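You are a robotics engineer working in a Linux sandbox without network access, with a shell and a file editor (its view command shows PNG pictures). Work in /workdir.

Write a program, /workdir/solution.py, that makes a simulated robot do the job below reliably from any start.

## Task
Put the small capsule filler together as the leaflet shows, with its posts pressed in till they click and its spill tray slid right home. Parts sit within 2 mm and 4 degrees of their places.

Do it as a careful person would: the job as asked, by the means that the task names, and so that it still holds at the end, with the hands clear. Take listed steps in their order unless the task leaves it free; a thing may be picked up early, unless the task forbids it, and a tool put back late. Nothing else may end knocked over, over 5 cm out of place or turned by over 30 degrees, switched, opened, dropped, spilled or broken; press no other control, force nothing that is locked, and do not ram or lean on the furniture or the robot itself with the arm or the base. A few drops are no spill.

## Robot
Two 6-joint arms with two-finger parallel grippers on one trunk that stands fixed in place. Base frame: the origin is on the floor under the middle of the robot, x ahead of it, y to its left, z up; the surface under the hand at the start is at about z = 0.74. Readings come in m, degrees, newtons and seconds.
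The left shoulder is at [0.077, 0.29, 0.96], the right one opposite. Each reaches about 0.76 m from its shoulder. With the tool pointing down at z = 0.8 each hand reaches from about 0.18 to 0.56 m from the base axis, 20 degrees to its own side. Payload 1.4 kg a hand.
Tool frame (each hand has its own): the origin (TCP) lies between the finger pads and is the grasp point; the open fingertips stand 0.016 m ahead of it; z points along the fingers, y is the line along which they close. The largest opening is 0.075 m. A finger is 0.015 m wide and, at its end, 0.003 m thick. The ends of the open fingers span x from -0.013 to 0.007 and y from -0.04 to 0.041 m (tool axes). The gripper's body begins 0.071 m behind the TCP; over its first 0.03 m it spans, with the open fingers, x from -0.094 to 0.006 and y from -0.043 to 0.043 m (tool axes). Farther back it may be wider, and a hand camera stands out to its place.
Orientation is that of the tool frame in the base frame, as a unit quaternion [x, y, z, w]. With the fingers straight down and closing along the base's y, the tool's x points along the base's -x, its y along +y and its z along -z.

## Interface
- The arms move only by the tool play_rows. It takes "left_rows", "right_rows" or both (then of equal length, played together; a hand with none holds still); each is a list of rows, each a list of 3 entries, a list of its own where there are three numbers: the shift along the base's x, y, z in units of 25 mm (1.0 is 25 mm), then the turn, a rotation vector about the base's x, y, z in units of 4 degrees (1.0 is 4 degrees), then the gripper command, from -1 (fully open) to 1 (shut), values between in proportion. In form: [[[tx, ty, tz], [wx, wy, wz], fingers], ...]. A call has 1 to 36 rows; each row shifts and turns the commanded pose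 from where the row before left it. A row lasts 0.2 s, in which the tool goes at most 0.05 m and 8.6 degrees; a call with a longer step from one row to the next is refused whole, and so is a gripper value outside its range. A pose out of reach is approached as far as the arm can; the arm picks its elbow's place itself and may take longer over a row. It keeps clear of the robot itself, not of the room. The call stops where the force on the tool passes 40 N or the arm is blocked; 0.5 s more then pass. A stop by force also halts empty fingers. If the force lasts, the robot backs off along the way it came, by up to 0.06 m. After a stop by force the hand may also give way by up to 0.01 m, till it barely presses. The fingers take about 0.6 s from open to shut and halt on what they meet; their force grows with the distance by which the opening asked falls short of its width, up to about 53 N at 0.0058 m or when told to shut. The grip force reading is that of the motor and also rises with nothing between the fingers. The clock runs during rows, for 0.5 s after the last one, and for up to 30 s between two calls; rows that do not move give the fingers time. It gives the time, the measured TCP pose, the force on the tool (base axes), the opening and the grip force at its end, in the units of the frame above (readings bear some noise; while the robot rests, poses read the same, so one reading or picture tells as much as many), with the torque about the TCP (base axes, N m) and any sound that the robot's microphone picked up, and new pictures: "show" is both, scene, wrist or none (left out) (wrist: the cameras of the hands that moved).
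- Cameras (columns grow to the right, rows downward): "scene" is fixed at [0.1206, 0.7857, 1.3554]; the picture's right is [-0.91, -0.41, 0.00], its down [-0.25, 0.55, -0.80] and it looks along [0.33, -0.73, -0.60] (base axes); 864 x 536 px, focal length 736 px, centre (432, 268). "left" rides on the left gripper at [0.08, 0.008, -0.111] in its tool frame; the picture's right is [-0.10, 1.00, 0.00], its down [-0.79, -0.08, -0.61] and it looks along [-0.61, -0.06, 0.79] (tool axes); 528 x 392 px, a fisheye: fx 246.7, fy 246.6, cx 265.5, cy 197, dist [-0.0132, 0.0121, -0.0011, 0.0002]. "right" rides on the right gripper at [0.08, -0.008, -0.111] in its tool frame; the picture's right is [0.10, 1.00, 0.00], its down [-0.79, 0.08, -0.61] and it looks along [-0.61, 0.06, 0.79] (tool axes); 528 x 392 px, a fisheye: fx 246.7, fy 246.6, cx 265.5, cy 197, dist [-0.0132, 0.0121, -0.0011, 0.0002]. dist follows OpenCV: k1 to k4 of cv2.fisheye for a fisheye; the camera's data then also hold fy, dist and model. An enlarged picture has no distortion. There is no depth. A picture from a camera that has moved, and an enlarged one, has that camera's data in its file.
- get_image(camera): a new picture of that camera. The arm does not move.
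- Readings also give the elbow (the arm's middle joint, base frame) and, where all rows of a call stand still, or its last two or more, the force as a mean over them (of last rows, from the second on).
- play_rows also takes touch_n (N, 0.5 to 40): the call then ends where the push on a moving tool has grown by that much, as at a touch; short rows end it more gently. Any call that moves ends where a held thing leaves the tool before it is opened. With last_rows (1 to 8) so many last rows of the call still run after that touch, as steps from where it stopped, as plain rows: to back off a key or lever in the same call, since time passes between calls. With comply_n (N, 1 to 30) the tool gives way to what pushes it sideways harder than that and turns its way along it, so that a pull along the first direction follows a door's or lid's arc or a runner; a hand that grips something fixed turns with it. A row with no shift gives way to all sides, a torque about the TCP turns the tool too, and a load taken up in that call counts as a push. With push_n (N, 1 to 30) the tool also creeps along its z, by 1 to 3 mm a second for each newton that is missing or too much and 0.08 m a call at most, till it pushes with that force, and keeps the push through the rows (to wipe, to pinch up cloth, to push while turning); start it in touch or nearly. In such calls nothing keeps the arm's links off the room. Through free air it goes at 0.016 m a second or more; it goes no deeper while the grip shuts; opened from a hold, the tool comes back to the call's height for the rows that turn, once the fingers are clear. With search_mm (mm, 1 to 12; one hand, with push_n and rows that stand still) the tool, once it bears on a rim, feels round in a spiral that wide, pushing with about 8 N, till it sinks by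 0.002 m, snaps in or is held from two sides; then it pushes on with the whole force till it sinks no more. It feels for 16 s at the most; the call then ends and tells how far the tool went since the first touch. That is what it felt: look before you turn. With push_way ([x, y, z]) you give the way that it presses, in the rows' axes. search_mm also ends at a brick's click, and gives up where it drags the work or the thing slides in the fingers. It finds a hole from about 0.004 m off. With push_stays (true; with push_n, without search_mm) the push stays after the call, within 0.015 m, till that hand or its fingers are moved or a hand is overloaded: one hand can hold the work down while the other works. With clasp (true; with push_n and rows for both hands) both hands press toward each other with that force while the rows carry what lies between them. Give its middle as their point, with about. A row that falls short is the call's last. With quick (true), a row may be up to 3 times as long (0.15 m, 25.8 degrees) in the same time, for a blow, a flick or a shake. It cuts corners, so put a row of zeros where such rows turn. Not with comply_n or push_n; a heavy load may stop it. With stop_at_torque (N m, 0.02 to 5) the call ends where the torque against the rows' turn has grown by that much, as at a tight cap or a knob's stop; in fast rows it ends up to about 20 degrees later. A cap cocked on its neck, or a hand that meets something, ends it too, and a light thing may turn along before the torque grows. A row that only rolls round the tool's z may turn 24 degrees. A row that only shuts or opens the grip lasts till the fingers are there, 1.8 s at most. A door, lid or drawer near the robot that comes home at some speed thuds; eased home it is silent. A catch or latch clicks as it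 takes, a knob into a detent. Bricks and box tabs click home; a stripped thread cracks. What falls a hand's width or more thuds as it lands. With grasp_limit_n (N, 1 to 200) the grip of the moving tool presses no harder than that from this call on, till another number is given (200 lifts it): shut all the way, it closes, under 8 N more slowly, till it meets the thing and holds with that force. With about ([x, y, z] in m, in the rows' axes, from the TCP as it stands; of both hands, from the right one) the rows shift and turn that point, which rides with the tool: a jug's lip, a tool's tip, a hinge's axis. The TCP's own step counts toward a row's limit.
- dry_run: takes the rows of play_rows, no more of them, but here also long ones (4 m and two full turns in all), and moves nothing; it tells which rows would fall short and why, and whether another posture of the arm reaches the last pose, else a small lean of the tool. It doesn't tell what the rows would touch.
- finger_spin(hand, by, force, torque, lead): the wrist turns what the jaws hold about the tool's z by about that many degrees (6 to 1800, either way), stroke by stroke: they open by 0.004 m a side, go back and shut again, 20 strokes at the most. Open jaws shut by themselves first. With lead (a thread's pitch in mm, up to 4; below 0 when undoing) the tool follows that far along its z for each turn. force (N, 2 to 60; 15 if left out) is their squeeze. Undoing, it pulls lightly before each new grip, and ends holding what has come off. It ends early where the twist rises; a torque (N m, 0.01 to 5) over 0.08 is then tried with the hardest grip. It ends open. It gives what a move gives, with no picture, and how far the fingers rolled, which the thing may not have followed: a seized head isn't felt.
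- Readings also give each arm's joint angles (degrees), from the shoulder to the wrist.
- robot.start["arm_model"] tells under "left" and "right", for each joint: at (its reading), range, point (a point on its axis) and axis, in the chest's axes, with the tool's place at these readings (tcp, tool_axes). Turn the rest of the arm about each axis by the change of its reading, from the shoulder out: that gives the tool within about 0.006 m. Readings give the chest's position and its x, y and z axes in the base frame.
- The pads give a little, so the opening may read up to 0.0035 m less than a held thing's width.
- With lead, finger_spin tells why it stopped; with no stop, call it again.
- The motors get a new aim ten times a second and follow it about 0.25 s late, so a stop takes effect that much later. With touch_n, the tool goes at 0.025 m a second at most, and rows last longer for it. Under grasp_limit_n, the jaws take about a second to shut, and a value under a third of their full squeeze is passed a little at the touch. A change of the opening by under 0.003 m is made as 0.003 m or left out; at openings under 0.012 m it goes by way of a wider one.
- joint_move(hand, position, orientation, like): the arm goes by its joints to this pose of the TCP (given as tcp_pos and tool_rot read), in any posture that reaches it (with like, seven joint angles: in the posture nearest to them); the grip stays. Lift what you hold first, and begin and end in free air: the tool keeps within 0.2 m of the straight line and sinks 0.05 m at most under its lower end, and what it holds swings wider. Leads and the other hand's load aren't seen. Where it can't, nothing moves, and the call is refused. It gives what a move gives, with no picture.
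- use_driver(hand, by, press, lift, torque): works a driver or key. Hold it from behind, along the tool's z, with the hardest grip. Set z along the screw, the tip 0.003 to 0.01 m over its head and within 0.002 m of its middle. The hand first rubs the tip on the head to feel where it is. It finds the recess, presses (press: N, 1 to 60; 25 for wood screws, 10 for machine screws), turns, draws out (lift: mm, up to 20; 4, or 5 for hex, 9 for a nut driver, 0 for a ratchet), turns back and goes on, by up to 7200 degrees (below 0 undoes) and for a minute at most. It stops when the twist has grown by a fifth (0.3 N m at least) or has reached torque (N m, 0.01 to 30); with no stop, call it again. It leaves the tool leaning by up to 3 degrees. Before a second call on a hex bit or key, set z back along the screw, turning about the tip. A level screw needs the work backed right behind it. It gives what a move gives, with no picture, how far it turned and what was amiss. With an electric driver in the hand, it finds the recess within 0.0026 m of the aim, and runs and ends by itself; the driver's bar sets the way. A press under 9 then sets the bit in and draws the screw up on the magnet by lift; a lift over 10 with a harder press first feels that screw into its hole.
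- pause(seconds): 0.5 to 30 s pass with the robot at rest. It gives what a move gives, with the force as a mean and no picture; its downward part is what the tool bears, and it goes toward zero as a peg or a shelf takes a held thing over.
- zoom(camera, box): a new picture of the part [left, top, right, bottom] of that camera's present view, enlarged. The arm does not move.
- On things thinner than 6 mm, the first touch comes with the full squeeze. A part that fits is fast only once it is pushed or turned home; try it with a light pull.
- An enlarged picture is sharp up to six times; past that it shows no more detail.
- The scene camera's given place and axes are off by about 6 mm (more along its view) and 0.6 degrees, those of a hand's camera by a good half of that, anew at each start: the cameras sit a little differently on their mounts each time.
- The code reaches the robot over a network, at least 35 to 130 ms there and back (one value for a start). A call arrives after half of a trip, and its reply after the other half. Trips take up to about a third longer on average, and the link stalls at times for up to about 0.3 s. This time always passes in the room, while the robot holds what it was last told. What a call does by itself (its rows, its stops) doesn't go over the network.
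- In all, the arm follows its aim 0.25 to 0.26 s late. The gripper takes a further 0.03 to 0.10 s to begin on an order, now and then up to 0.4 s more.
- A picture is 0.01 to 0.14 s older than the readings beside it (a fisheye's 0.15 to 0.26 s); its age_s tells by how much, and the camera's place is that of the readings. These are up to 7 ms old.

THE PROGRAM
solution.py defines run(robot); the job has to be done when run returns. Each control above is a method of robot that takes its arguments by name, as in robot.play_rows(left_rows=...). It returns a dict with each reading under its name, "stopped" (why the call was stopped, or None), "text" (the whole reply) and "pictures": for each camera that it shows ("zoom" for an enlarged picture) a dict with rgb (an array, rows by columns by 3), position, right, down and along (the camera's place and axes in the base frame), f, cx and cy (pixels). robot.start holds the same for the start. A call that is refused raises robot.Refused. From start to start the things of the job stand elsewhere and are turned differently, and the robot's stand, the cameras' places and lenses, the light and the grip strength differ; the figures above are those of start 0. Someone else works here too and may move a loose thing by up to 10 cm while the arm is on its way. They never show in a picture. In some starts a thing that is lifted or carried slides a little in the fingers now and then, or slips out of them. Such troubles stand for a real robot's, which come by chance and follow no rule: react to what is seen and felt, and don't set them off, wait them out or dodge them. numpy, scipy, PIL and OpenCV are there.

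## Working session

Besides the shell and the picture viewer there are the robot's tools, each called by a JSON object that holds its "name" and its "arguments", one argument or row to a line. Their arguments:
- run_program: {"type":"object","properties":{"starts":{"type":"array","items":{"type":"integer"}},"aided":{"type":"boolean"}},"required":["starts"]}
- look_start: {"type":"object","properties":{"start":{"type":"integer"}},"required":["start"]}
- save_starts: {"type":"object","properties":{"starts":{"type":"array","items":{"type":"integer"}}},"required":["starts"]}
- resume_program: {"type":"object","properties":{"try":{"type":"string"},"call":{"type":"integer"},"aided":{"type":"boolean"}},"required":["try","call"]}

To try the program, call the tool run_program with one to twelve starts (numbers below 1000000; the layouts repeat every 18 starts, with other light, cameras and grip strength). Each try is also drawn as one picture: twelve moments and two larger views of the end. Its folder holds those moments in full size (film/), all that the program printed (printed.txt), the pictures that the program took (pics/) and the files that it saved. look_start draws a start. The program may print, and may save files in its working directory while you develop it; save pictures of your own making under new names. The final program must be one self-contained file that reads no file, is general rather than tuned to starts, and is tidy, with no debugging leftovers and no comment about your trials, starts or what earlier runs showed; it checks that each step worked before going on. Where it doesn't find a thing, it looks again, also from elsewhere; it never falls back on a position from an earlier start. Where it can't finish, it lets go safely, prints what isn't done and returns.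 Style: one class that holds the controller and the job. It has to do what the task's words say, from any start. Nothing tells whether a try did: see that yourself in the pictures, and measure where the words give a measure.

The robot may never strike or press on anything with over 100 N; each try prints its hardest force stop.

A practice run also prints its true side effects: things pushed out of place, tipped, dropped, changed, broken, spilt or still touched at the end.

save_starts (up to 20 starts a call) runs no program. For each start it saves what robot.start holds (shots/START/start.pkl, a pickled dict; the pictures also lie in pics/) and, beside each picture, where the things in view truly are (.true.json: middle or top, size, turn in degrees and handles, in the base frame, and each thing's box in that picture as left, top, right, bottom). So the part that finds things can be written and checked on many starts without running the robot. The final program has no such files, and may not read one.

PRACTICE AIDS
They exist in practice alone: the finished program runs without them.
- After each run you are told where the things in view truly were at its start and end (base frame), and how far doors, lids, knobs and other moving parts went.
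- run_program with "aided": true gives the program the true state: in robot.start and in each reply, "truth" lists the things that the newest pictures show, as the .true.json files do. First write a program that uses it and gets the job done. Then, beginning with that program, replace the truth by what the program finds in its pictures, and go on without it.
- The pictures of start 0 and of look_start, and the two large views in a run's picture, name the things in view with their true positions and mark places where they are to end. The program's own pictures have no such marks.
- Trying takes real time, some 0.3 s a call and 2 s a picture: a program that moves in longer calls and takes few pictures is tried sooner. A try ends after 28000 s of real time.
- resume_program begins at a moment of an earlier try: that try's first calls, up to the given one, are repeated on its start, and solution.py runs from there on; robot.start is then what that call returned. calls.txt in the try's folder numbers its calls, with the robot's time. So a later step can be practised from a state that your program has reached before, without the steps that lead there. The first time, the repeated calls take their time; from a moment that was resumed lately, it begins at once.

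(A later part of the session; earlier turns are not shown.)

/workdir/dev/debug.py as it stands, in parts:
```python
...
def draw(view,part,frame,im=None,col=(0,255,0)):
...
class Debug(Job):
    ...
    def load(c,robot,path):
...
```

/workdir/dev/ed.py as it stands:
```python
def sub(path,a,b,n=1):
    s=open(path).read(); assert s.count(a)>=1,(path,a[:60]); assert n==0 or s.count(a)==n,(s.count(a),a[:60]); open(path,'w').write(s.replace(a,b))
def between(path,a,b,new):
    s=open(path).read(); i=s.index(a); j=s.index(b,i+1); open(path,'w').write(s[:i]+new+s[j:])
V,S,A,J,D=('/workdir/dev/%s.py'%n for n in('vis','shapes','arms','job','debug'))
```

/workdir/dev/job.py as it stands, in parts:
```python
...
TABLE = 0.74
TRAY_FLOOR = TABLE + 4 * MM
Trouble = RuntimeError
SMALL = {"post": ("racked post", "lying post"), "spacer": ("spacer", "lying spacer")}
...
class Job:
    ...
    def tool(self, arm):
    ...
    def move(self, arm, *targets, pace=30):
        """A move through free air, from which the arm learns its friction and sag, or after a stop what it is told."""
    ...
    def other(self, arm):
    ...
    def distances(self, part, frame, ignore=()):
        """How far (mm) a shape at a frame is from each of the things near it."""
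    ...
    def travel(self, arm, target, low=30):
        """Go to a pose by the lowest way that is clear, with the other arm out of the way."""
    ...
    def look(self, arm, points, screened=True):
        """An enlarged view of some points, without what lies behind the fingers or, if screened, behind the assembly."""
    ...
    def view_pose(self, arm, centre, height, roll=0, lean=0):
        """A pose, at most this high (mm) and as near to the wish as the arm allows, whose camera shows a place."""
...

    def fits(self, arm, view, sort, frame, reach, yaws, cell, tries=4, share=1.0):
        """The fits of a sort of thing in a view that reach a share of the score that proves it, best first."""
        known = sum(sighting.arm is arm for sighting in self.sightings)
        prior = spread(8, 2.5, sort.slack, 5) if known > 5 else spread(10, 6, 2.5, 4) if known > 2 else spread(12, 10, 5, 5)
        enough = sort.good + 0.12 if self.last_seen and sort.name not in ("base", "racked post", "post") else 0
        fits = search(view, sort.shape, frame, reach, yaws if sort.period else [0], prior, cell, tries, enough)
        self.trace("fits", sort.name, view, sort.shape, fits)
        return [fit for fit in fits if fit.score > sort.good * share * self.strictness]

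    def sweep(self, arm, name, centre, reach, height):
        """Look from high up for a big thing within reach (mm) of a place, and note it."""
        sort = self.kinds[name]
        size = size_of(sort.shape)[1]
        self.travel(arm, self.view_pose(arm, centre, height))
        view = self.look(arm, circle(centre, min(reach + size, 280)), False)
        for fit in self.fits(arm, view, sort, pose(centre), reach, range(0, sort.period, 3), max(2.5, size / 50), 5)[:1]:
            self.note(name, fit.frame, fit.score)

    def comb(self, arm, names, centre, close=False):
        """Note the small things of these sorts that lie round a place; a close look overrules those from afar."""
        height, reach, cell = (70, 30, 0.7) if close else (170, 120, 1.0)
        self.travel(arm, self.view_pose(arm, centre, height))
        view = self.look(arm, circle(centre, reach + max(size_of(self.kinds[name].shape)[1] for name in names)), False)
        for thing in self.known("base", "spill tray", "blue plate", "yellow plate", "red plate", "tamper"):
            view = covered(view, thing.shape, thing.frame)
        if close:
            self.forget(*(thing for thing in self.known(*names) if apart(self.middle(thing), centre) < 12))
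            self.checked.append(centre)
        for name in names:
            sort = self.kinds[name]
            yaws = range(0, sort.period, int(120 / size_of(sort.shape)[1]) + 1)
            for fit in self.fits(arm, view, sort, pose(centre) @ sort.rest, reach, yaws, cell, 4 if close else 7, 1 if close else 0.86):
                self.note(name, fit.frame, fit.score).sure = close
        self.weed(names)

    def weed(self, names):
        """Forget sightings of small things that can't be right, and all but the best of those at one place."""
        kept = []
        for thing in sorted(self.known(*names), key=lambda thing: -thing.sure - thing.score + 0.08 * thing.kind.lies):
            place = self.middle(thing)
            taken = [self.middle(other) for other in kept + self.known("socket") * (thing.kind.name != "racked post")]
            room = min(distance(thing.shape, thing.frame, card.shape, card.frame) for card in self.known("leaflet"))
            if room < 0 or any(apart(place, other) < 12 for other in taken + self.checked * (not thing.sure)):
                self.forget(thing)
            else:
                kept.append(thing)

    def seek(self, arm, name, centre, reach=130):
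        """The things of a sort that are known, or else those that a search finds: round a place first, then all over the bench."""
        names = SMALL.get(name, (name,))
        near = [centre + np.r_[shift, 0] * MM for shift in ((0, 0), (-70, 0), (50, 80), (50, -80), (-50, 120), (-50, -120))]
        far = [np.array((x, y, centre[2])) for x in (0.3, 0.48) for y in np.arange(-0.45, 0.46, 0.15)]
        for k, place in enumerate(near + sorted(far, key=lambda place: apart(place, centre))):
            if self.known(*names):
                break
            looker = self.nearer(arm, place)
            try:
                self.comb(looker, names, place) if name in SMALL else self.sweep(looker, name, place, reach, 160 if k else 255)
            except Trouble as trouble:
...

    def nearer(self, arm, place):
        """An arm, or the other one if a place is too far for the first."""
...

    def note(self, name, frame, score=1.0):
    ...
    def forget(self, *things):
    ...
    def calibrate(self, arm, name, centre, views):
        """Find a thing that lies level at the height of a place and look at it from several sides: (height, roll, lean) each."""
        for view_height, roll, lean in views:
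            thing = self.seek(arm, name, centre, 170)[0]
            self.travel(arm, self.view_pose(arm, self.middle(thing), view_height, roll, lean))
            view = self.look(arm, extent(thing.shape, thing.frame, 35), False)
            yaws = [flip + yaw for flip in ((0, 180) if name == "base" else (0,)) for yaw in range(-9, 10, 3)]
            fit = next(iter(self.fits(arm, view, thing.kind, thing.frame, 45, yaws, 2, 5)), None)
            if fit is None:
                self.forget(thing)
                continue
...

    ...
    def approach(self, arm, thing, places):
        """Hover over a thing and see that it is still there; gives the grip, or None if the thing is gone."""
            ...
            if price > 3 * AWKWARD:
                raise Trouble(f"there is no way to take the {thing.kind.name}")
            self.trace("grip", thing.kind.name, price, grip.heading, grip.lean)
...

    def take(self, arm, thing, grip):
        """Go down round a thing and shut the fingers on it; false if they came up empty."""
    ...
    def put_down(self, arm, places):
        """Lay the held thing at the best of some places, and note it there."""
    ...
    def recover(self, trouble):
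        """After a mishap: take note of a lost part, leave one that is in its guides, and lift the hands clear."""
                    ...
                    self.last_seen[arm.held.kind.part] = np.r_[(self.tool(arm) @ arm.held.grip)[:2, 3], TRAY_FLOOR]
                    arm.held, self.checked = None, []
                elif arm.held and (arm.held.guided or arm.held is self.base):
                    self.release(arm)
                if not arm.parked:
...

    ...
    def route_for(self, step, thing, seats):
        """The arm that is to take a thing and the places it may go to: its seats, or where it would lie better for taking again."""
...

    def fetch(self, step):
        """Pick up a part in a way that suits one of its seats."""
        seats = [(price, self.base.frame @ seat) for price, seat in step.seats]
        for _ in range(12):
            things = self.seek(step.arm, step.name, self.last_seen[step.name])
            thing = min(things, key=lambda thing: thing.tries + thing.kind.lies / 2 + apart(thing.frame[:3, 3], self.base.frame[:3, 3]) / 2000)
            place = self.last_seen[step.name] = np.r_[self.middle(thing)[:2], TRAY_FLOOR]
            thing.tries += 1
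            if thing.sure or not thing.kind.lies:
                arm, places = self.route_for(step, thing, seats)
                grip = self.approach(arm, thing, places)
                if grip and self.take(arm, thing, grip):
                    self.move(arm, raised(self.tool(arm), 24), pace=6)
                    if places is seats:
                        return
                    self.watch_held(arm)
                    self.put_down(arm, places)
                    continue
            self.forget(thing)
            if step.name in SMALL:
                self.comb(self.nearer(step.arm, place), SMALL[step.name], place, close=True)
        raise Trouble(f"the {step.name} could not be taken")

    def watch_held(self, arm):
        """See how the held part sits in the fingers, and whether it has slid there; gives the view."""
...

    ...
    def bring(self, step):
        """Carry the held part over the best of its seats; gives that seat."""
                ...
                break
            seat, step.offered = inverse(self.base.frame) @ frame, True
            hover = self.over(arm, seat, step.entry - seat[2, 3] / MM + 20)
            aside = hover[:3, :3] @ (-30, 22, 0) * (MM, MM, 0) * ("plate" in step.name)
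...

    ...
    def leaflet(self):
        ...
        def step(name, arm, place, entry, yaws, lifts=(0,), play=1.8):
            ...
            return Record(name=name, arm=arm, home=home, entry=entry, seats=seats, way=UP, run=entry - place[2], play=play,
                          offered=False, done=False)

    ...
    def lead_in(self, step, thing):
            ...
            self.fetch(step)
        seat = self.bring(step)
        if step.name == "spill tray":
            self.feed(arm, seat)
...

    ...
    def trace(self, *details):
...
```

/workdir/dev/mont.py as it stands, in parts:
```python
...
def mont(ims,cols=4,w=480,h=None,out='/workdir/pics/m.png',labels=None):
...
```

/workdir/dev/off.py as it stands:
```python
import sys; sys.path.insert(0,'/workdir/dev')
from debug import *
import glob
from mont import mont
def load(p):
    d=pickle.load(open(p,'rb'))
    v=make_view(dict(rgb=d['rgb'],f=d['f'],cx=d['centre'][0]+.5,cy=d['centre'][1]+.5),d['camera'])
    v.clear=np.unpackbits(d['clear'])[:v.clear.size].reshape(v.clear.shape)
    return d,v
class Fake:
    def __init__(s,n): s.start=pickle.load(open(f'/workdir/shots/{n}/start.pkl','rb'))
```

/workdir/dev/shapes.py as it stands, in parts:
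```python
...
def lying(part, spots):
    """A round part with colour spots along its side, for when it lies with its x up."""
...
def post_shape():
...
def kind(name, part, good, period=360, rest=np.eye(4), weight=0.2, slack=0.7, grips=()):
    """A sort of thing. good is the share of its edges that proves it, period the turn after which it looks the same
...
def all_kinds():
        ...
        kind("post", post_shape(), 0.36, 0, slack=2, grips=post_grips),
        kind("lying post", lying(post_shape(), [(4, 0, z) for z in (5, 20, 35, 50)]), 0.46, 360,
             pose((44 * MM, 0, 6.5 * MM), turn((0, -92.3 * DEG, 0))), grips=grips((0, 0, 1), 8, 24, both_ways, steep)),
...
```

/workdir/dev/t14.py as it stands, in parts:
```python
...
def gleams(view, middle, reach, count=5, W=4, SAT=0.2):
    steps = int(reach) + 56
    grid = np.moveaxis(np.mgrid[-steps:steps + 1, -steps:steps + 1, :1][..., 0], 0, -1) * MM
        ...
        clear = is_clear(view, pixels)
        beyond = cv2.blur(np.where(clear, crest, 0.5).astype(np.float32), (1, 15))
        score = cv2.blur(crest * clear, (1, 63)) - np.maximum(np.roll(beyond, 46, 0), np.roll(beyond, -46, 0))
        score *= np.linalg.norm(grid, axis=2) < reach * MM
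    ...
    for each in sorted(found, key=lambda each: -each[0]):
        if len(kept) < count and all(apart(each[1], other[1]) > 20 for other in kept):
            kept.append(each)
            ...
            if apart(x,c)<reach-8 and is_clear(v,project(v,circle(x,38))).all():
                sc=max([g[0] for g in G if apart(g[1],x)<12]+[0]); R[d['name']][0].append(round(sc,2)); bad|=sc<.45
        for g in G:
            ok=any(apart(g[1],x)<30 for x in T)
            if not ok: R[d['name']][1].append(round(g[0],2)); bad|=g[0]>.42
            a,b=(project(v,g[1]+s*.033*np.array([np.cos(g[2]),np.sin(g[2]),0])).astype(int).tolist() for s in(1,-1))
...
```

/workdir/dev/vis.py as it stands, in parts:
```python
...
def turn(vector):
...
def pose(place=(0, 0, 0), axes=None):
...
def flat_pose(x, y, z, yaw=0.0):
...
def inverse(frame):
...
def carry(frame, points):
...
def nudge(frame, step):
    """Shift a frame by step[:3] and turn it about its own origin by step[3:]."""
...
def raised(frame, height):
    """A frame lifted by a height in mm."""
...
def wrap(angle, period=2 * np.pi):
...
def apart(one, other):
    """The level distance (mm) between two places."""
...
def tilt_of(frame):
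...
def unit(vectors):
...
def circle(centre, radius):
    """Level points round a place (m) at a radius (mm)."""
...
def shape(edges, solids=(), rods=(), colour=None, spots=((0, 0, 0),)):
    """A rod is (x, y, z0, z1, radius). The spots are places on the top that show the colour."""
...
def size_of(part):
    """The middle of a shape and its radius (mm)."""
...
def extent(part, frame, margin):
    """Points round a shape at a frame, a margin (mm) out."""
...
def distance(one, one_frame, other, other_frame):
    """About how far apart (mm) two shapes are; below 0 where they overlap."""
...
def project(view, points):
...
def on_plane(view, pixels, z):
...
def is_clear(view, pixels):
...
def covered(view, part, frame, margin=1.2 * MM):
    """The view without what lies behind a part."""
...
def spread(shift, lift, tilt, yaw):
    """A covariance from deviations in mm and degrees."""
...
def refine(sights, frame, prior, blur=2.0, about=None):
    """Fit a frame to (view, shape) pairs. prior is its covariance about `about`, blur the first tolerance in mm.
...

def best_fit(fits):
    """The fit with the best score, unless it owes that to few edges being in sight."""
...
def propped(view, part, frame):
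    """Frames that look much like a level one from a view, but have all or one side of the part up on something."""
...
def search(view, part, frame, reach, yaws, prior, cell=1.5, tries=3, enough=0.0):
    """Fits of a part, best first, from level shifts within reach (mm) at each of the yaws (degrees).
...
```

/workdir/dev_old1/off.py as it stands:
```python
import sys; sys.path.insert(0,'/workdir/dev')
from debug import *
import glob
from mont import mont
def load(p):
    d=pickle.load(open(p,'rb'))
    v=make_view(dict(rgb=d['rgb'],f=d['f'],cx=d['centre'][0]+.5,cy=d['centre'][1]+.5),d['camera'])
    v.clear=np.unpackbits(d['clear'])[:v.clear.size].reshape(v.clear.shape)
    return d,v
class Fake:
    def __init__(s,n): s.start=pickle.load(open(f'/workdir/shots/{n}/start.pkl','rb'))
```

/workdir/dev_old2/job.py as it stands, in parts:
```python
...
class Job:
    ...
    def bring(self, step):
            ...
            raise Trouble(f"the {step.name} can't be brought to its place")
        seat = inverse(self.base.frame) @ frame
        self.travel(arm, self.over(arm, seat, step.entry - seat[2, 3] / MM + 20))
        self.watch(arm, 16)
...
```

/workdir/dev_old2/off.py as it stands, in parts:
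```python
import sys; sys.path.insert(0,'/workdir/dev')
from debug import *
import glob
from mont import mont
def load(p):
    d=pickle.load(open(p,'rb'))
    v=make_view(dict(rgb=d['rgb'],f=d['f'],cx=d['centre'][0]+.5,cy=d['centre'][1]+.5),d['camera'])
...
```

View /workdir/pics/m.png

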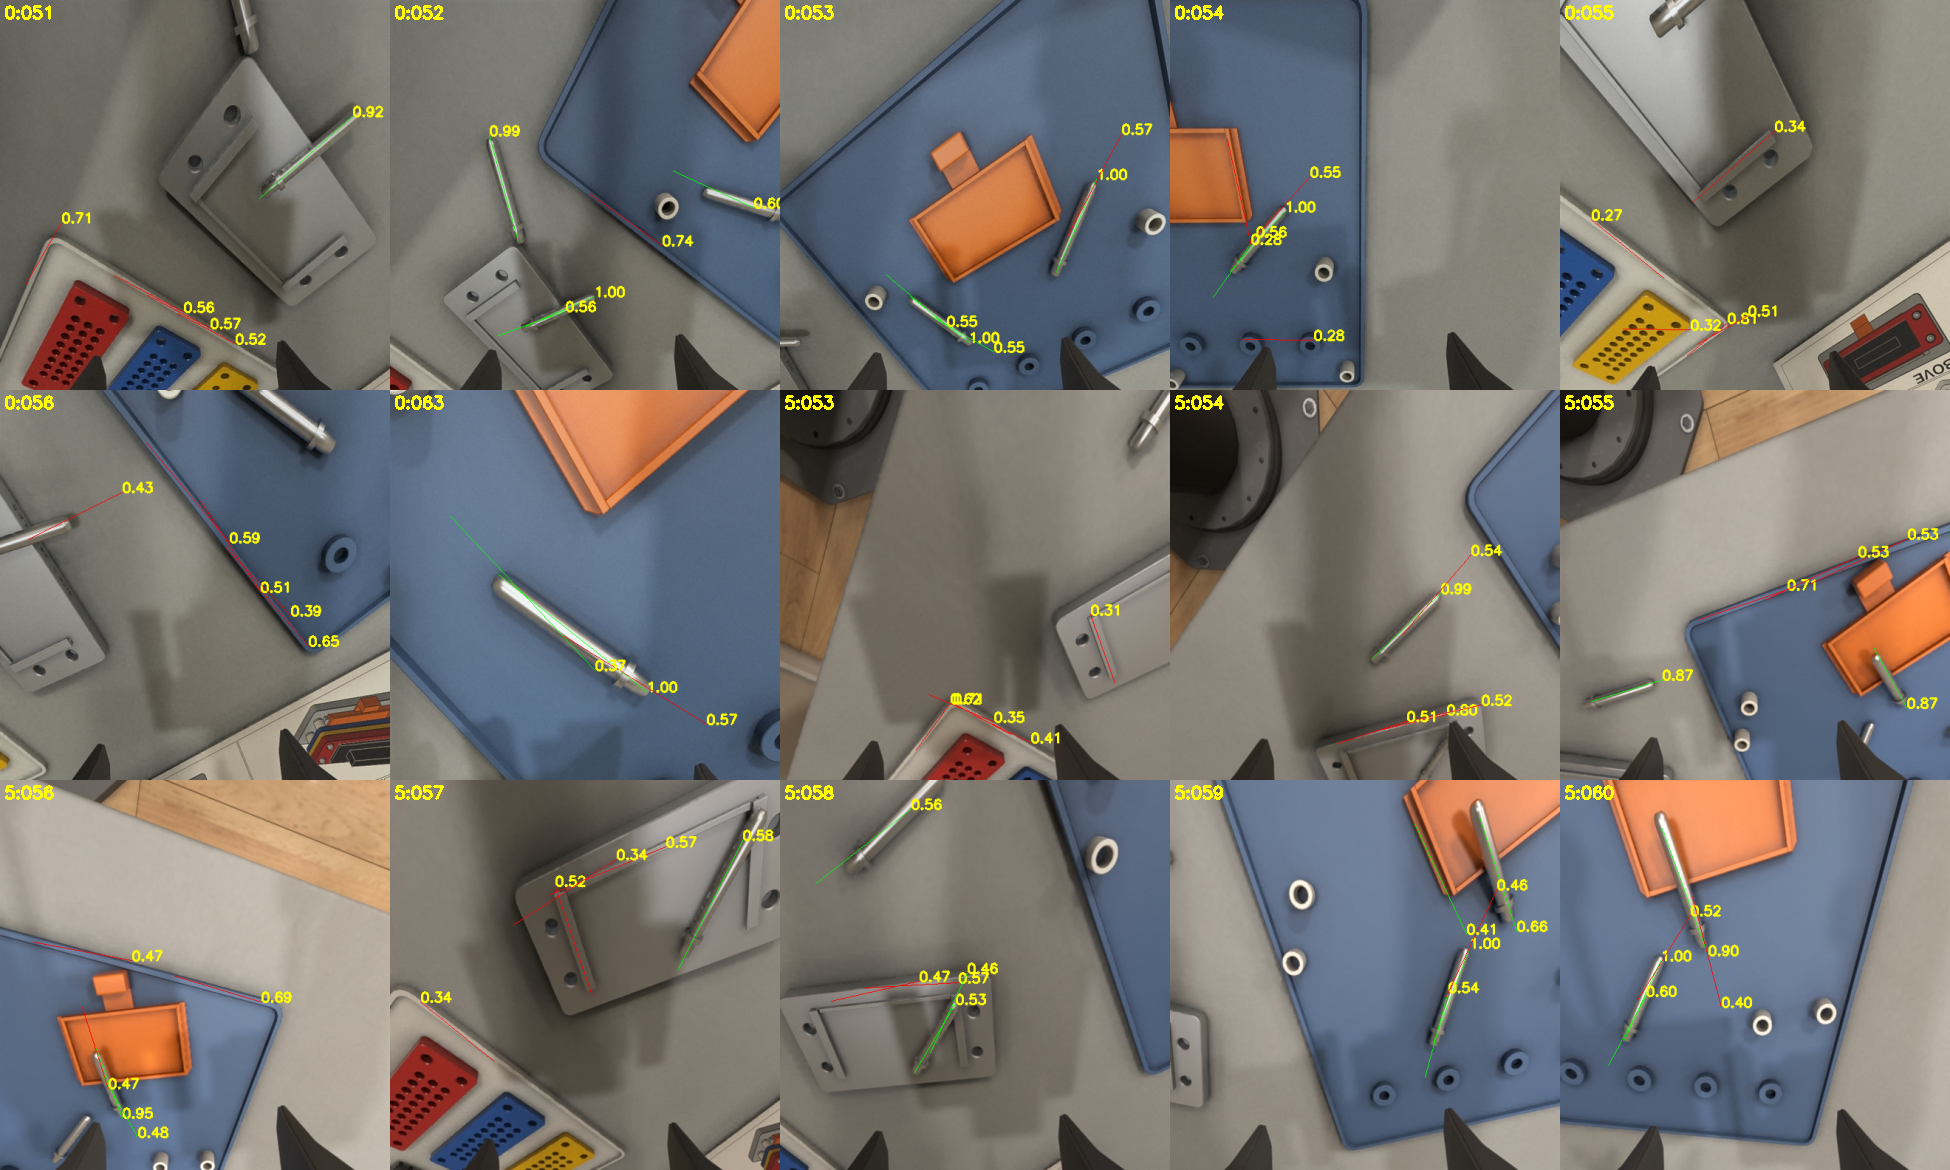

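```bash
cd /workdir/dev; python3 - <<'EOF'
from ed import *
sub('t14.py',"beyond = cv2.blur(np.where(clear, crest, 0.5).astype(np.float32), (1, 15))","beyond = cv2.dilate(cv2.blur(np.where(clear, crest, 0.4).astype(np.float32), (1, 21)), np.ones((1, 11)))")
sub('t14.py',"np.roll(beyond, 46, 0), np.roll(beyond, -46, 0)","np.roll(beyond, 50, 0), np.roll(beyond, -50, 0)")
sub('t14.py',"int(reach) + 56","int(reach) + 62")
sub('t14.py',"SAT=0.2","SAT=float(sys.argv[1]) if len(sys.argv)>1 else .3")
sub('t14.py',"> 20 for other","> 36 or abs(wrap(each[2]-other[2],np.pi))>.5 and apart(each[1], other[1])>15 for other")
sub('t14.py',"bad|=g[0]>.42","bad|=g[0]>.45")
sub('t14.py',"bad|=sc<.45","bad|=sc<.65")
EOF
python3 t14.py .2;python3 t14.py .45; python3 t14.py .3
```

```text
far [0.48, 0.68, 0.75, 0.77, 0.77, 0.84, 0.89, 0.94, 0.96, 0.97, 0.97, 0.98, 0.98, 0.99, 1.0, 1.0, 1.0, 1.0, 1.0, 1.0, 1.0, 1.0, 1.0, 1.0, 1.0, 1.0, 1.0, 1.0, 1.0] 
 false [0.77, 0.75, 0.62, 0.62, 0.6, 0.55, 0.53, 0.52, 0.51, 0.48, 0.48, 0.47, 0.47, 0.45, 0.44, 0.42, 0.4, 0.39, 0.38, 0.38]
close [0.33, 0.57, 0.6, 0.61, 0.72, 0.76, 0.84, 0.86, 0.86, 0.87, 0.89, 0.9, 0.9, 0.91, 0.91, 0.92, 0.92, 0.93, 0.93, 0.93, 0.96, 0.96, 0.98, 0.98, 0.99, 0.99, 0.99, 0.99, 1.0, 1.0, 1.0, 1.0, 1.0, 1.0, 1.0, 1.0, 1.0, 1.0, 1.0, 1.0] 
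 false [0.21, 0.17, 0.15, 0.15, 0.15, 0.1, 0.1, 0.1, 0.09, 0.07, 0.07, 0.06, 0.06, 0.05, 0.05, 0.05, 0.05, -0.0]
0.4574112892150879 15
far [0.2, 0.58, 0.66, 0.68, 0.74, 0.75, 0.8, 0.85, 0.89, 0.9, 0.9, 0.91, 0.92, 0.92, 0.93, 0.93, 0.93, 0.93, 0.94, 0.94, 0.95, 0.95, 0.95, 0.96, 0.97, 0.98, 0.98, 0.98, 0.99] 
 false [0.31, 0.29, 0.29, 0.29, 0.29, 0.28, 0.28, 0.28, 0.27, 0.27, 0.26, 0.25, 0.25, 0.24, 0.24, 0.24, 0.23, 0.23, 0.23, 0.23]
close [0, 0, 0, 0.04, 0.56, 0.7, 0.72, 0.74, 0.75, 0.76, 0.78, 0.79, 0.8, 0.83, 0.85, 0.86, 0.86, 0.86, 0.87, 0.88, 0.89, 0.91, 0.91, 0.92, 0.94, 0.94, 0.94, 0.94, 0.94, 0.94, 0.95, 0.96, 0.96, 0.97, 0.97, 0.98, 0.98, 0.98, 0.99, 0.99] 
 false [0.13, 0.11, 0.11, 0.07, 0.05, 0.05, 0.05, 0.04, 0.04, 0.04, 0.03, 0.03, 0.02, 0.02, 0.02, 0.02, 0.01, 0.01, -0.0, -0.0]
0.35947227478027344 7
far [0.32, 0.64, 0.72, 0.75, 0.8, 0.8, 0.86, 0.89, 0.94, 0.95, 0.96, 0.96, 0.96, 0.97, 0.97, 0.97, 0.97, 0.98, 0.98, 0.99, 0.99, 0.99, 0.99, 0.99, 1.0, 1.0, 1.0, 1.0, 1.0] 
 false [0.48, 0.47, 0.45, 0.43, 0.38, 0.36, 0.34, 0.32, 0.32, 0.32, 0.32, 0.31, 0.31, 0.31, 0.31, 0.31, 0.31, 0.31, 0.31, 0.3]
close [0, 0.12, 0.58, 0.58, 0.73, 0.76, 0.77, 0.8, 0.84, 0.87, 0.89, 0.89, 0.89, 0.9, 0.9, 0.9, 0.91, 0.92, 0.93, 0.94, 0.94, 0.94, 0.94, 0.95, 0.96, 0.96, 0.97, 0.98, 0.98, 0.98, 0.98, 0.99, 0.99, 1.0, 1.0, 1.0, 1.0, 1.0, 1.0, 1.0] 
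 false [0.19, 0.14, 0.14, 0.13, 0.12, 0.12, 0.09, 0.08, 0.06, 0.06, 0.05, 0.04, 0.04, 0.03, 0.02, 0.01, 0.0]
0.4755866527557373 8
```

View /workdir/pics/m.png

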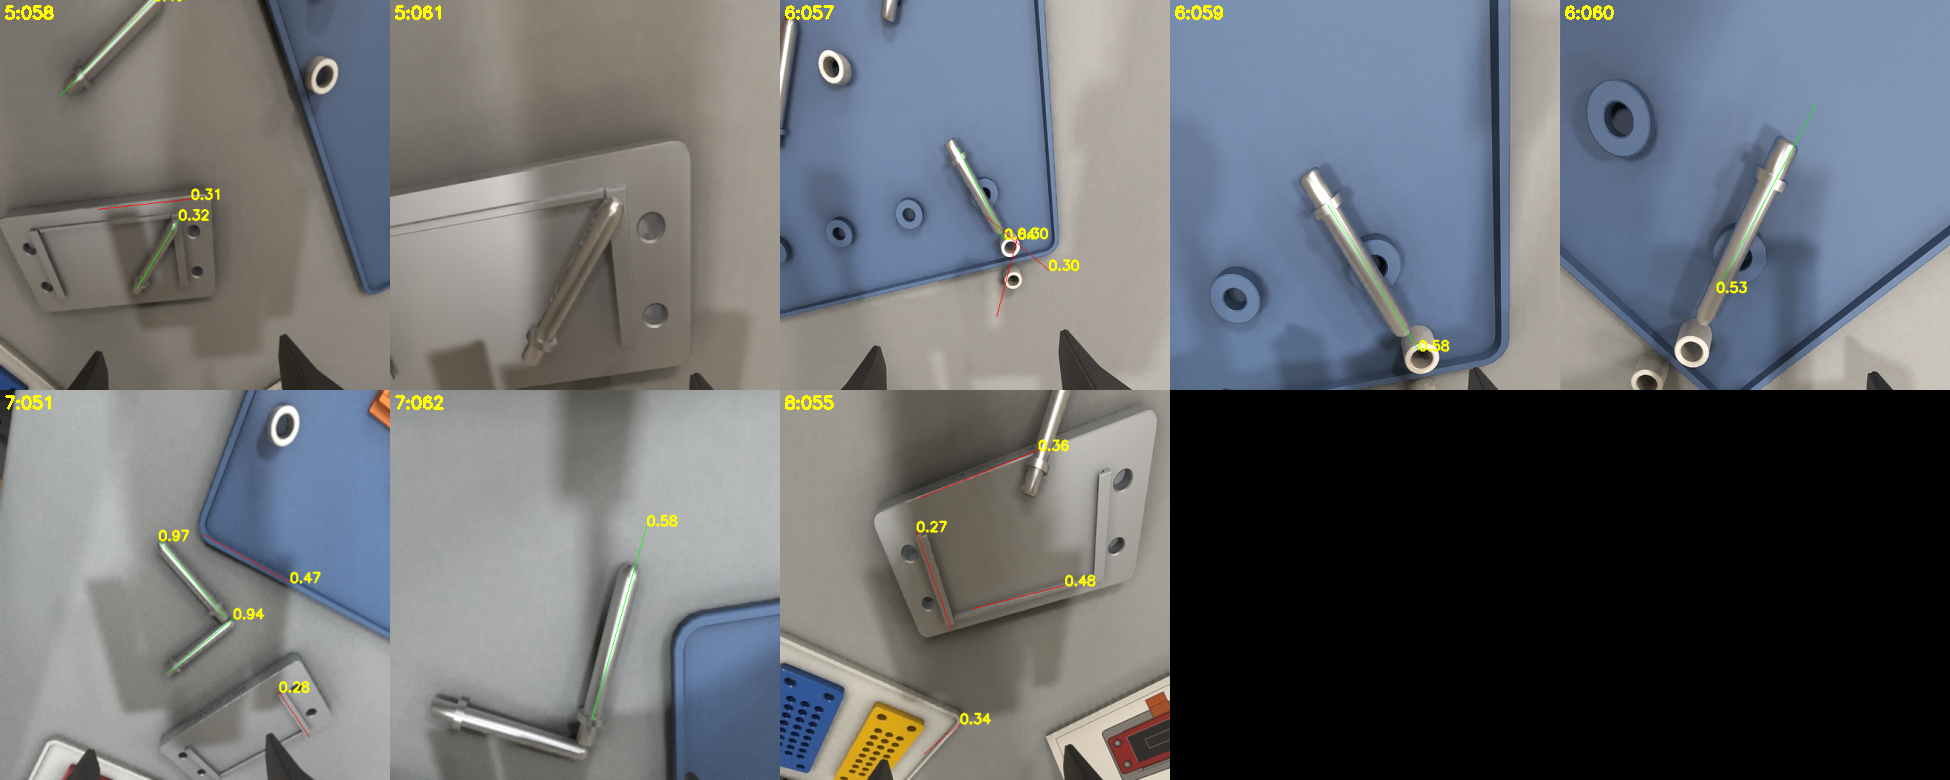

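```bash
cd /workdir/dev; cat > t15.py <<'EOF'
from t14 import *
K=all_kinds(); sort=K['lying post']; part=sort.shape
def settle(view,place,yaw):
    out=[]
    for flip in (0,np.pi):
        level=flat_pose(*place[:2],place[2]-.006,yaw+flip)@pose((-10.5*MM,0,0))@sort.rest
        fits=[]
        for start in [level]+propped(view,part,level):
            for along in (-8,-4,0,4,8):
                fits.append(refine([(view,part)],start@pose((0,0,along*MM)),spread(3,2,2,2),2))
        out.append(best_fit(fits))
    return sorted(out,key=lambda f:-f.score)
ims=[];lab=[]
for st in (0,5,6,7,8):
    for p in sorted(glob.glob(f'/workdir/runs/031_start{st}/dbg/c*.pkl')):
        d,v=load(p); c=d['at']+UP*.006
        if d['name']=='far': continue
        G=gleams(v,c,30,1); t=time.time(); F=settle(v,*G[0][1:]); t=time.time()-t
        m=carry(F[0].frame,(0,0,.0335)); T=min((x for x in d['truth'] if x['name']=='guide post'),key=lambda x:apart(x['centre'],m))
        print(st,p[-7:-4],'%.2f | %.2f %.2f'%(G[0][0],F[0].score,F[1].score),((m-T['centre'])/MM).round(),'tilt %.0f %d'%(tilt_of(F[0].frame),T['tilt']))
        im=draw(v,part,F[0].frame); q=project(v,m).astype(int); q=q.clip(170,358); ims.append(im[q[1]-170:q[1]+170,q[0]-170:q[0]+170]); lab.append(f'{st}:{p[-7:-4]}')
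print(t); mont(ims,8,245,labels=lab)
EOF
python3 t15.py
```

```text
0 059 0.93 | 0.47 0.43 [-2.  2. -4.] tilt 99 95
0 060 1.00 | 0.54 0.50 [  2.   5. -11.] tilt 91 95
0 061 0.95 | 0.38 0.29 [-3.  4.  0.] tilt 93 92
0 062 0.91 | 0.40 0.36 [-3.  3.  9.] tilt 83 92
0 063 1.00 | 0.43 0.32 [-2.  5.  0.] tilt 91 92
0 064 0.91 | 0.42 0.34 [ 1.  3. -1.] tilt 94 92
0 065 0.98 | 0.42 0.31 [-5.  5. 11.] tilt 91 92
0 066 1.00 | 0.55 0.44 [-2.  2.  8.] tilt 94 92
5 061 0.20 | 0.35 0.35 [  0.   0. -13.] tilt 104 85
5 062 0.82 | 0.45 0.43 [ 2. -0. -4.] tilt 91 85
5 063 0.86 | 0.59 0.46 [-2. -1.  3.] tilt 92 92
5 064 0.98 | 0.50 0.39 [-1.  1.  2.] tilt 93 92
5 065 0.94 | 0.47 0.35 [-6.  1. 11.] tilt 91 92
5 066 0.99 | 0.41 0.31 [-4. -2. 12.] tilt 91 92
5 067 0.92 | 0.36 0.26 [  1.  -1. -11.] tilt 92 76
5 068 0.74 | 0.36 0.28 [  1.   4. -12.] tilt 94 76
6 059 0.57 | 0.38 0.29 [-1. -1. -7.] tilt 91 90
6 060 0.55 | 0.37 0.29 [-1.  2. -9.] tilt 92 90
6 061 0.95 | 0.63 0.45 [-2. -1.  2.] tilt 93 92
6 062 0.97 | 0.51 0.39 [-1.  0. -0.] tilt 93 92
6 063 0.99 | 0.43 0.32 [-5.  3.  9.] tilt 93 92
6 064 1.00 | 0.42 0.32 [-2.  0.  3.] tilt 102 92
6 065 0.93 | 0.43 0.32 [-2. -0. -2.] tilt 92 92
6 066 0.99 | 0.52 0.44 [-4. -0.  8.] tilt 93 92
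7 059 0.91 | 0.48 0.38 [-3. -1.  2.] tilt 93 92
7 060 0.97 | 0.42 0.32 [-1. -0.  2.] tilt 93 92
7 061 0.94 | 0.52 0.41 [-2. -1.  2.] tilt 92 92
7 062 0.59 | 0.58 0.35 [-1. -0.  3.] tilt 93 92
7 063 1.00 | 0.32 0.28 [-1.  2. -0.] tilt 94 92
7 064 0.91 | 0.28 0.27 [-1. -2.  2.] tilt 93 92
7 065 1.00 | 0.44 0.43 [-10.  -0.  -7.] tilt 93 90
7 066 0.74 | 0.35 0.29 [-2.  0. -1.] tilt 91 90
8 059 0.95 | 0.54 0.43 [-1. -1. -4.] tilt 93 111
8 060 0.99 | 0.46 0.40 [-1.  3. -0.] tilt 101 111
8 061 0.89 | 0.62 0.43 [-3.  2.  2.] tilt 93 92
8 062 0.98 | 0.53 0.39 [-2.  3.  2.] tilt 92 92
8 063 0.90 | 0.52 0.34 [-2.  5. -1.] tilt 91 92
8 064 0.73 | 0.37 0.32 [-0.  4. -1.] tilt 92 92
8 065 0.94 | 0.48 0.34 [-0.  6. -2.] tilt 90 84
8 066 1.00 | 0.51 0.42 [ 2.  6. -7.] tilt 91 84
0.5312864780426025
```

View /workdir/pics/m.png

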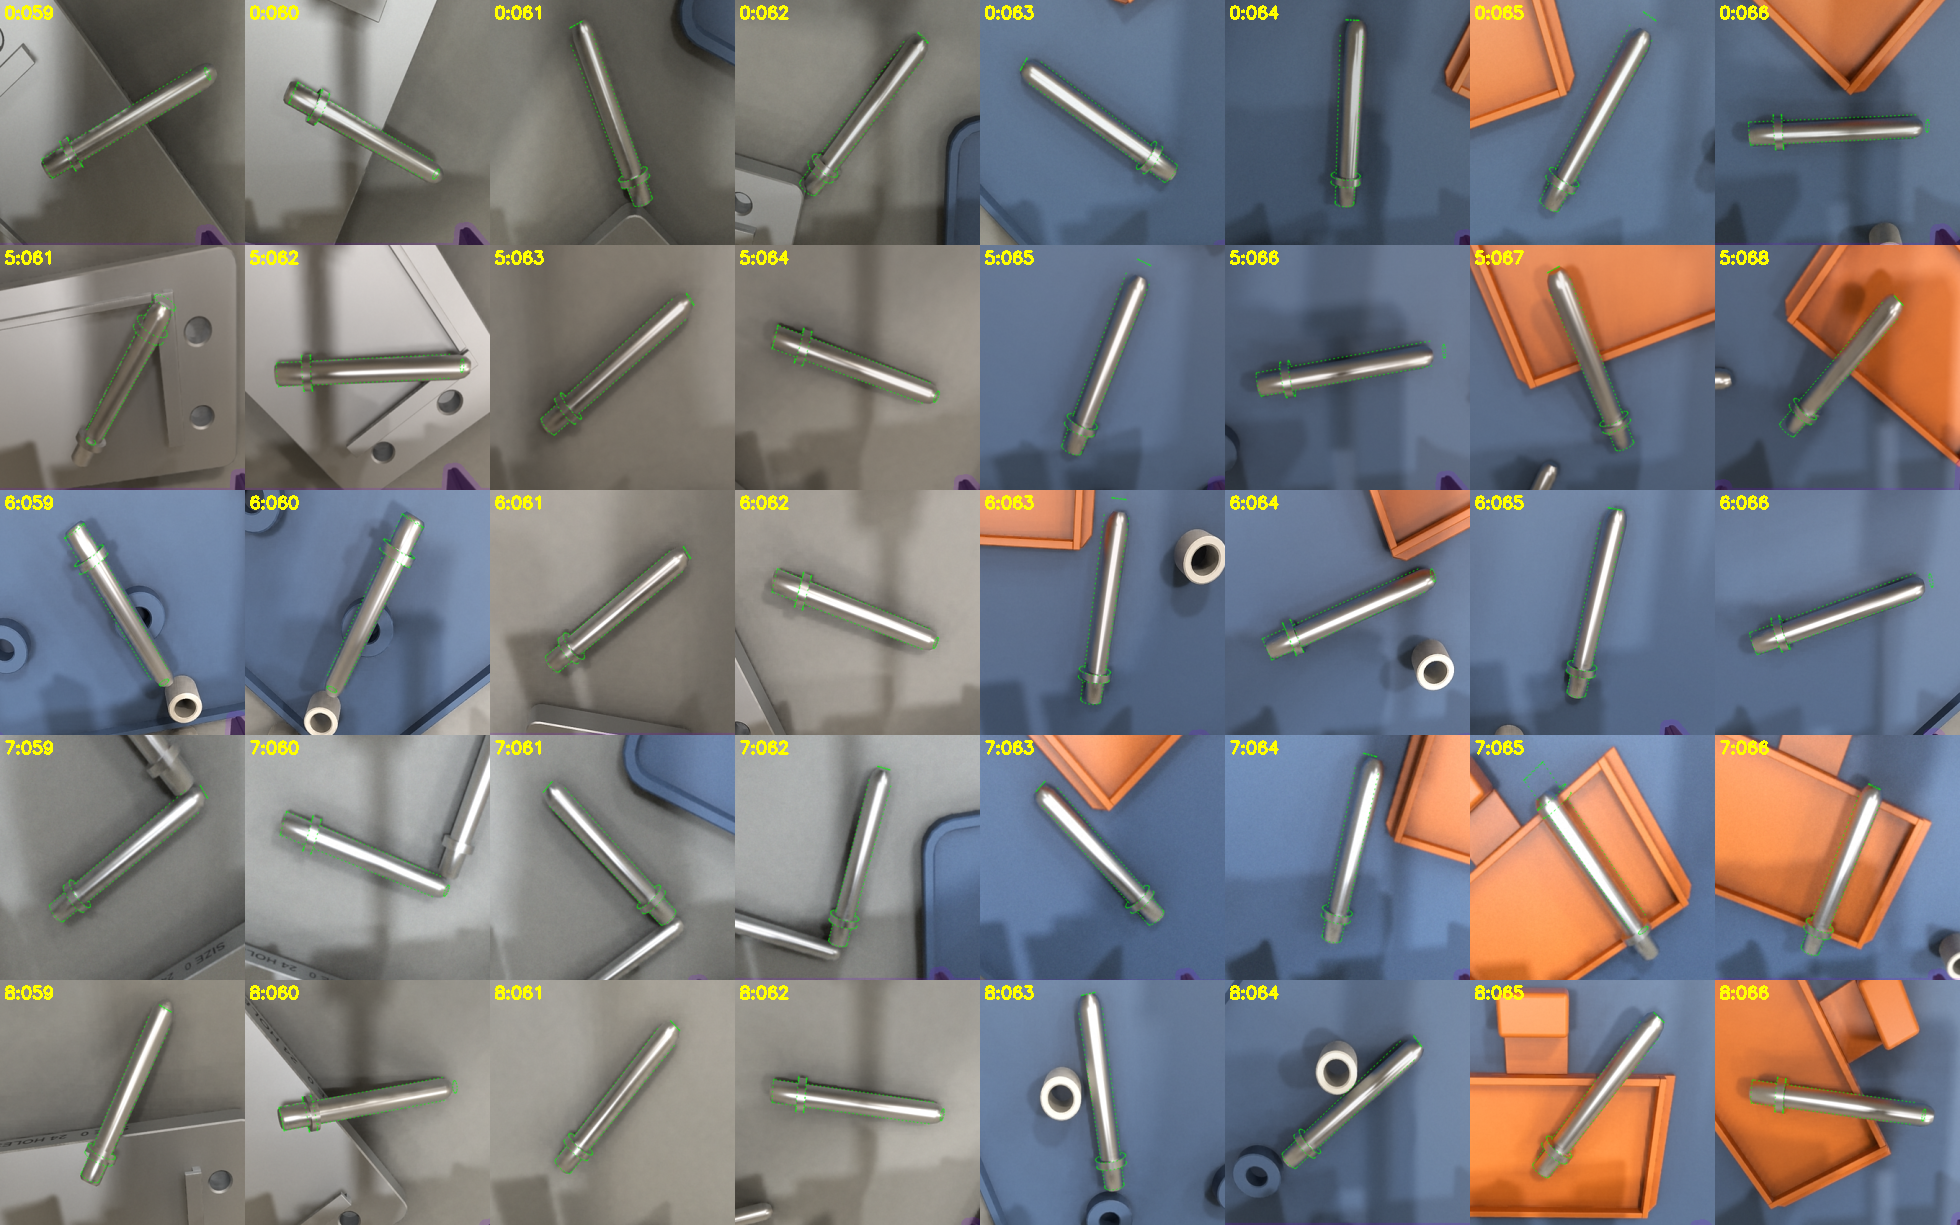

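```bash
cd /workdir/dev; python3 - <<'EOF'
from ed import *
sub(V,'''def best_fit(fits):''','''def streaks(view, middle, reach, tries):
    """(score, place, yaw) of the best level streaks of light that are as long as a post, within reach (mm) of a place."""
    steps = int(reach) + 62
    grid = np.moveaxis(np.mgrid[-steps:steps + 1, -steps:steps + 1, :1][..., 0], 0, -1) * MM
    pale = cv2.GaussianBlur(view.tone.min(2), (0, 0), max(0.3, 0.6 * MM * view.f / np.linalg.norm(middle - view.camera[:3, 3])))
    found, kept = [], []
    for yaw in np.arange(0, 180, 3) * DEG:
        places = middle + grid @ turn(UP * yaw).T
        pixels = project(view, places).astype(np.float32)
        tone = cv2.blur(cv2.remap(pale, pixels[..., 0], pixels[..., 1], cv2.INTER_LINEAR, borderMode=cv2.BORDER_REPLICATE), (1, 3))
        sides = cv2.erode(tone, np.ones((1, 3)))
        crest = (tone - np.maximum(np.roll(sides, 3, 1), np.roll(sides, -3, 1))) / 0.3 - 0.15
        crest = np.where(is_clear(view, pixels), cv2.dilate(crest.clip(0, 1), np.ones((1, 2))), np.float32(0.3))
        beyond = cv2.dilate(cv2.blur(crest, (1, 21)), np.ones((1, 11)))
        scores = cv2.blur(crest, (1, 63)) - np.maximum(np.roll(beyond, 50, 0), np.roll(beyond, -50, 0))
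        scores *= np.linalg.norm(grid, axis=2) < reach * MM
        for _ in range(tries):
            i, j = np.unravel_index(scores.argmax(), scores.shape)
            found.append((float(scores[i, j]), places[i, j], yaw))
            scores[max(0, i - 30):i + 30, max(0, j - 6):j + 7] = 0
    for streak in sorted(found, key=lambda streak: -streak[0]):
        if len(kept) < tries and all(apart(streak[1], place) > 36 - 20 * abs(np.sin(streak[2] - yaw)) for _, place, yaw in kept):
            kept.append(streak)
    return kept


def best_fit(fits):''')
between(J,'    def fits(self, arm','    def sweep(','''    def fits(self, arm, view, sort, frame, reach, yaws, cell, tries=4, share=1.0):
        """The fits of a sort of thing in a view that reach a share of the score that proves it, best first."""
        known = sum(sighting.arm is arm for sighting in self.sightings)
        prior = spread(8, 2.5, sort.slack, 5) if known > 5 else spread(10, 6, 2.5, 4) if known > 2 else spread(12, 10, 5, 5)
        enough = sort.good + 0.12 if self.last_seen and sort.name not in ("base", "racked post", "post") else 0
        if sort.name == "lying post":
            fits = [self.fit_streak(view, sort, *streak) for streak in streaks(view, carry(frame, size_of(sort.shape)[0]), reach, tries)
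                    if streak[0] > 0.25]
        else:
            fits = search(view, sort.shape, frame, reach, yaws if sort.period else [0], prior, cell, tries, enough)
        self.trace("fits", sort.name, view, sort.shape, fits)
        return [fit for fit in fits if fit.score > sort.good * share * self.strictness]

    def fit_streak(self, view, sort, score, place, yaw):
        """A lying post mirrors what it lies on, so its streak of light finds it, and its edges only tell which end is which."""
        pixel, middle, fits = project(view, place), pose(size_of(sort.shape)[0]), []
        for end in (0, np.pi):
            frame = pose(place, turn(UP * (yaw + end)) @ sort.rest[:3, :3])
            for _ in range(2):
                frame = self.rested(sort, frame @ inverse(middle)) @ middle
                frame[:3, 3] = on_plane(view, pixel, frame[2, 3])
            starts = [frame @ inverse(middle) @ pose(UP * along * MM) for along in (-8, -4, 0, 4, 8)]
            fits += [refine([(view, sort.shape)], start, spread(3, 1, 1.5, 2)) for start in starts]
        return Record(**{**vars(best_fit(fits)), "score": score})

    def rested(self, sort, frame):
        """The frame at which a long thing would come to rest if it were let down on the things under it."""
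        middle, rests = pose(carry(frame, size_of(sort.shape)[0])), []
        level = np.cross(frame[:3, 2], UP)
        for slope in np.arange(-24, 25, 3) * DEG - np.arcsin(frame[2, 2]):
            tilted = raised(nudge(middle, np.r_[0, 0, 0, unit(level) * slope]) @ inverse(middle) @ frame, (TABLE - middle[2, 3]) / MM + 45)
            for _ in range(6):
                over_table = (carry(tilted, sort.shape.points)[:, 2].min() - TABLE) / MM
                tilted = raised(tilted, -max(0, min([over_table] + self.distances(sort.shape, tilted, self.known(sort.name)))))
            rests.append(tilted)
        return min(rests, key=lambda rest: carry(rest, size_of(sort.shape)[0])[2] + 3 * MM * abs(rest[2, 2]))

''')
between(J,'    def comb(self','    def nearer(','''    def comb(self, arm, names, centre, close=False):
        """Note the small things of these sorts that lie round a place; a close look overrules those from afar."""
        height, reach, cell = (70, 30, 0.7) if close else (170, 120, 1.0)
        self.travel(arm, self.view_pose(arm, centre, height))
        view = self.look(arm, circle(centre, reach + 1.5 * max(size_of(self.kinds[name].shape)[1] for name in names)), False)
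        if close:
            self.forget(*(thing for thing in self.known(*names) if apart(self.middle(thing), centre) < 12))
            self.checked.append(centre)
        for name in names:
            sort, part_view = self.kinds[name], view
            for thing in self.known("base", "spill tray", "blue plate", "yellow plate", "red plate", "tamper", "racked post"):
                if thing is self.base and centre[2] > TABLE + 10 * MM or thing.kind is sort:
                    continue
                part_view = covered(part_view, thing.shape, thing.frame)
            yaws = range(0, sort.period, int(120 / size_of(sort.shape)[1]) + 1)
            for fit in self.fits(arm, part_view, sort, pose(centre) @ sort.rest, reach, yaws, cell, 4 if close else 7, 1 if close else 0.86):
                self.note(name, fit.frame, fit.score).sure = close
        self.weed(names)

    def weed(self, names):
        """Forget sightings of small things that can't be right, and all but the best of those at one place."""
        kept, sockets = [], [socket.frame[:3, 3] for socket in self.known("socket")]
        posts = [carry(base.frame, step.home[:3, 3]) for base in self.known("base") for step in self.steps if step.done and step.name == "post"]
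        for thing in sorted(self.known(*names), key=lambda thing: -thing.sure - thing.score + 0.08 * thing.kind.lies):
            place, racked = self.middle(thing), thing.kind.name == "racked post"
            taken = [self.middle(other) for other in kept] + posts + self.checked * (not thing.sure) + sockets * ("spacer" in names)
            room = min(distance(thing.shape, thing.frame, card.shape, card.frame) for card in self.known("leaflet"))
            astray = racked and sockets and min(apart(place, socket) for socket in sockets) > 12
            if room < 0 or astray or any(apart(place, other) < 12 for other in taken):
                self.forget(thing)
            else:
                kept.append(thing)

    def haunts(self, centre):
        """Places at which to look for a thing: round where it was, on the assembly, and then all over the bench."""
        near = [centre + np.r_[shift, 0] * MM for shift in ((0, 0), (-70, 0), (50, 80), (50, -80), (-50, 120), (-50, -120))]
        far = [np.array((x, y, centre[2])) for x in (0.3, 0.48) for y in np.arange(-0.45, 0.46, 0.15)]
        on_top = [raised(base.frame, height)[:3, 3] for base in self.known("base") if self.steps[0].done for height in (BASE_TOP + 3,)]
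        return near[:1] + sorted(near[1:] + on_top, key=lambda place: apart(place, centre)) + sorted(far, key=lambda place: apart(place, centre))

    def seek(self, arm, name, centre, reach=130, count=1):
        """The things of a sort that are known, after a search if these are fewer than a count."""
        names = SMALL.get(name, (name,))
        for k, place in enumerate(self.haunts(centre)):
            if len(self.known(*names)) >= count:
                break
            looker, before = self.nearer(arm, place), self.noted
            try:
                self.comb(looker, names, place) if name in SMALL else self.sweep(looker, name, place, reach, 160 if k else 255)
                for thing in self.known(*names) * (name in SMALL):
                    if thing.number > before and thing.kind.name != "racked post":
                        self.check(arm, thing)
            except Trouble as trouble:
                self.recover(trouble)
        if not self.known(*names):
            self.checked, self.strictness = [], max(0.75, self.strictness - 0.08)
            raise Trouble(f"the {name} was not found")
        return self.known(*names)

    def check(self, arm, thing):
        """Look closely at the place of a small thing, and note what is there in its stead."""
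        place = (thing.frame @ inverse(thing.kind.rest))[:3, 3]
        self.forget(thing)
        self.comb(self.nearer(arm, place), SMALL[thing.kind.part], np.r_[self.middle(thing)[:2], np.clip(place[2], TRAY_FLOOR, TABLE + 0.02)], True)

''')
between(J,'    def fetch(self, step)','    def watch_held(','''    def fetch(self, step):
        """Pick up a part in a way that suits one of its seats. One that was dropped is looked for and taken first."""
        seats = [(price, self.base.frame @ seat) for price, seat in step.seats]
        for _ in range(12):
            count = sum(each.name == step.name and not each.done for each in self.steps) if step.dropped else 1
            things, step.dropped = self.seek(step.arm, step.name, self.last_seen[step.name], count=count), False
            thing = min(things, key=lambda thing: thing.tries + apart(self.middle(thing), self.base.frame[:3, 3]) / 2000 - thing.sure / 2)
            thing.tries += 1
            if thing.sure or step.name not in SMALL:
                self.last_seen[step.name] = np.r_[self.middle(thing)[:2], TRAY_FLOOR]
            if thing.sure or not thing.kind.lies:
                arm, places = self.route_for(step, thing, seats)
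                grip = self.approach(arm, thing, places)
                if grip and self.take(arm, thing, grip):
                    self.move(arm, raised(self.tool(arm), 24), pace=6)
                    if places is seats:
                        return
                    self.watch_held(arm)
                    self.put_down(arm, places)
                    continue
            self.check(step.arm, thing) if step.name in SMALL else self.forget(thing)
        raise Trouble(f"the {step.name} could not be taken")

''')
sub(J,'''                raise Trouble(f"there is no way to take the {thing.kind.name}")''','''                self.forget(thing)
                raise Trouble(f"there is no way to take the {thing.kind.name}")''')
sub(J,"offered=False, done=False)","offered=False, dropped=False, done=False)")
sub(J,'''                    arm.held, self.checked = None, []
''','''                    arm.held, self.checked = None, []
                    next(step for step in self.steps if not step.done).dropped = True
''')
sub(J,'''            seat, step.offered = inverse(self.base.frame) @ frame, True
''','''            seat = inverse(self.base.frame) @ frame
''')
sub(J,'''        seat = self.bring(step)
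''','''        seat, step.offered = self.bring(step), True
''')
between(J,'        for view_height, roll, lean in views:','            view = self.look(arm, extent(thing.shape, thing.frame, 35)','''        for view_height, roll, lean in views:
            thing = self.seek(arm, name, centre, 170)[0]
            try:
                self.travel(arm, self.view_pose(arm, self.middle(thing), view_height, roll, lean))
            except Trouble as trouble:
                self.recover(trouble)
                continue
''')
sub(S,'''kind("lying post", lying(post_shape(), [(4, 0, z) for z in (5, 20, 35, 50)]), 0.46, 360,''','''kind("lying post", post_shape(), 0.46, 360,''')
EOF
grep -n "kind.good\|sort.good" job.py
```

```text
208:        enough = sort.good + 0.12 if self.last_seen and sort.name not in ("base", "racked post", "post") else 0
215:        return [fit for fit in fits if fit.score > sort.good * share * self.strictness]
696:        if fit.score < max(held.kind.good + 0.05, 0.88 * held.score):
702:            fit = slid if slid.score > max(fit.score, held.kind.good) + 0.08 else fit
705:        if fit.score < 0.6 * held.kind.good:
871:            if fit.score > 0.85 * sort.good and fit.count > 35 and step.offset[:3] @ step.way > -3.5:
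```

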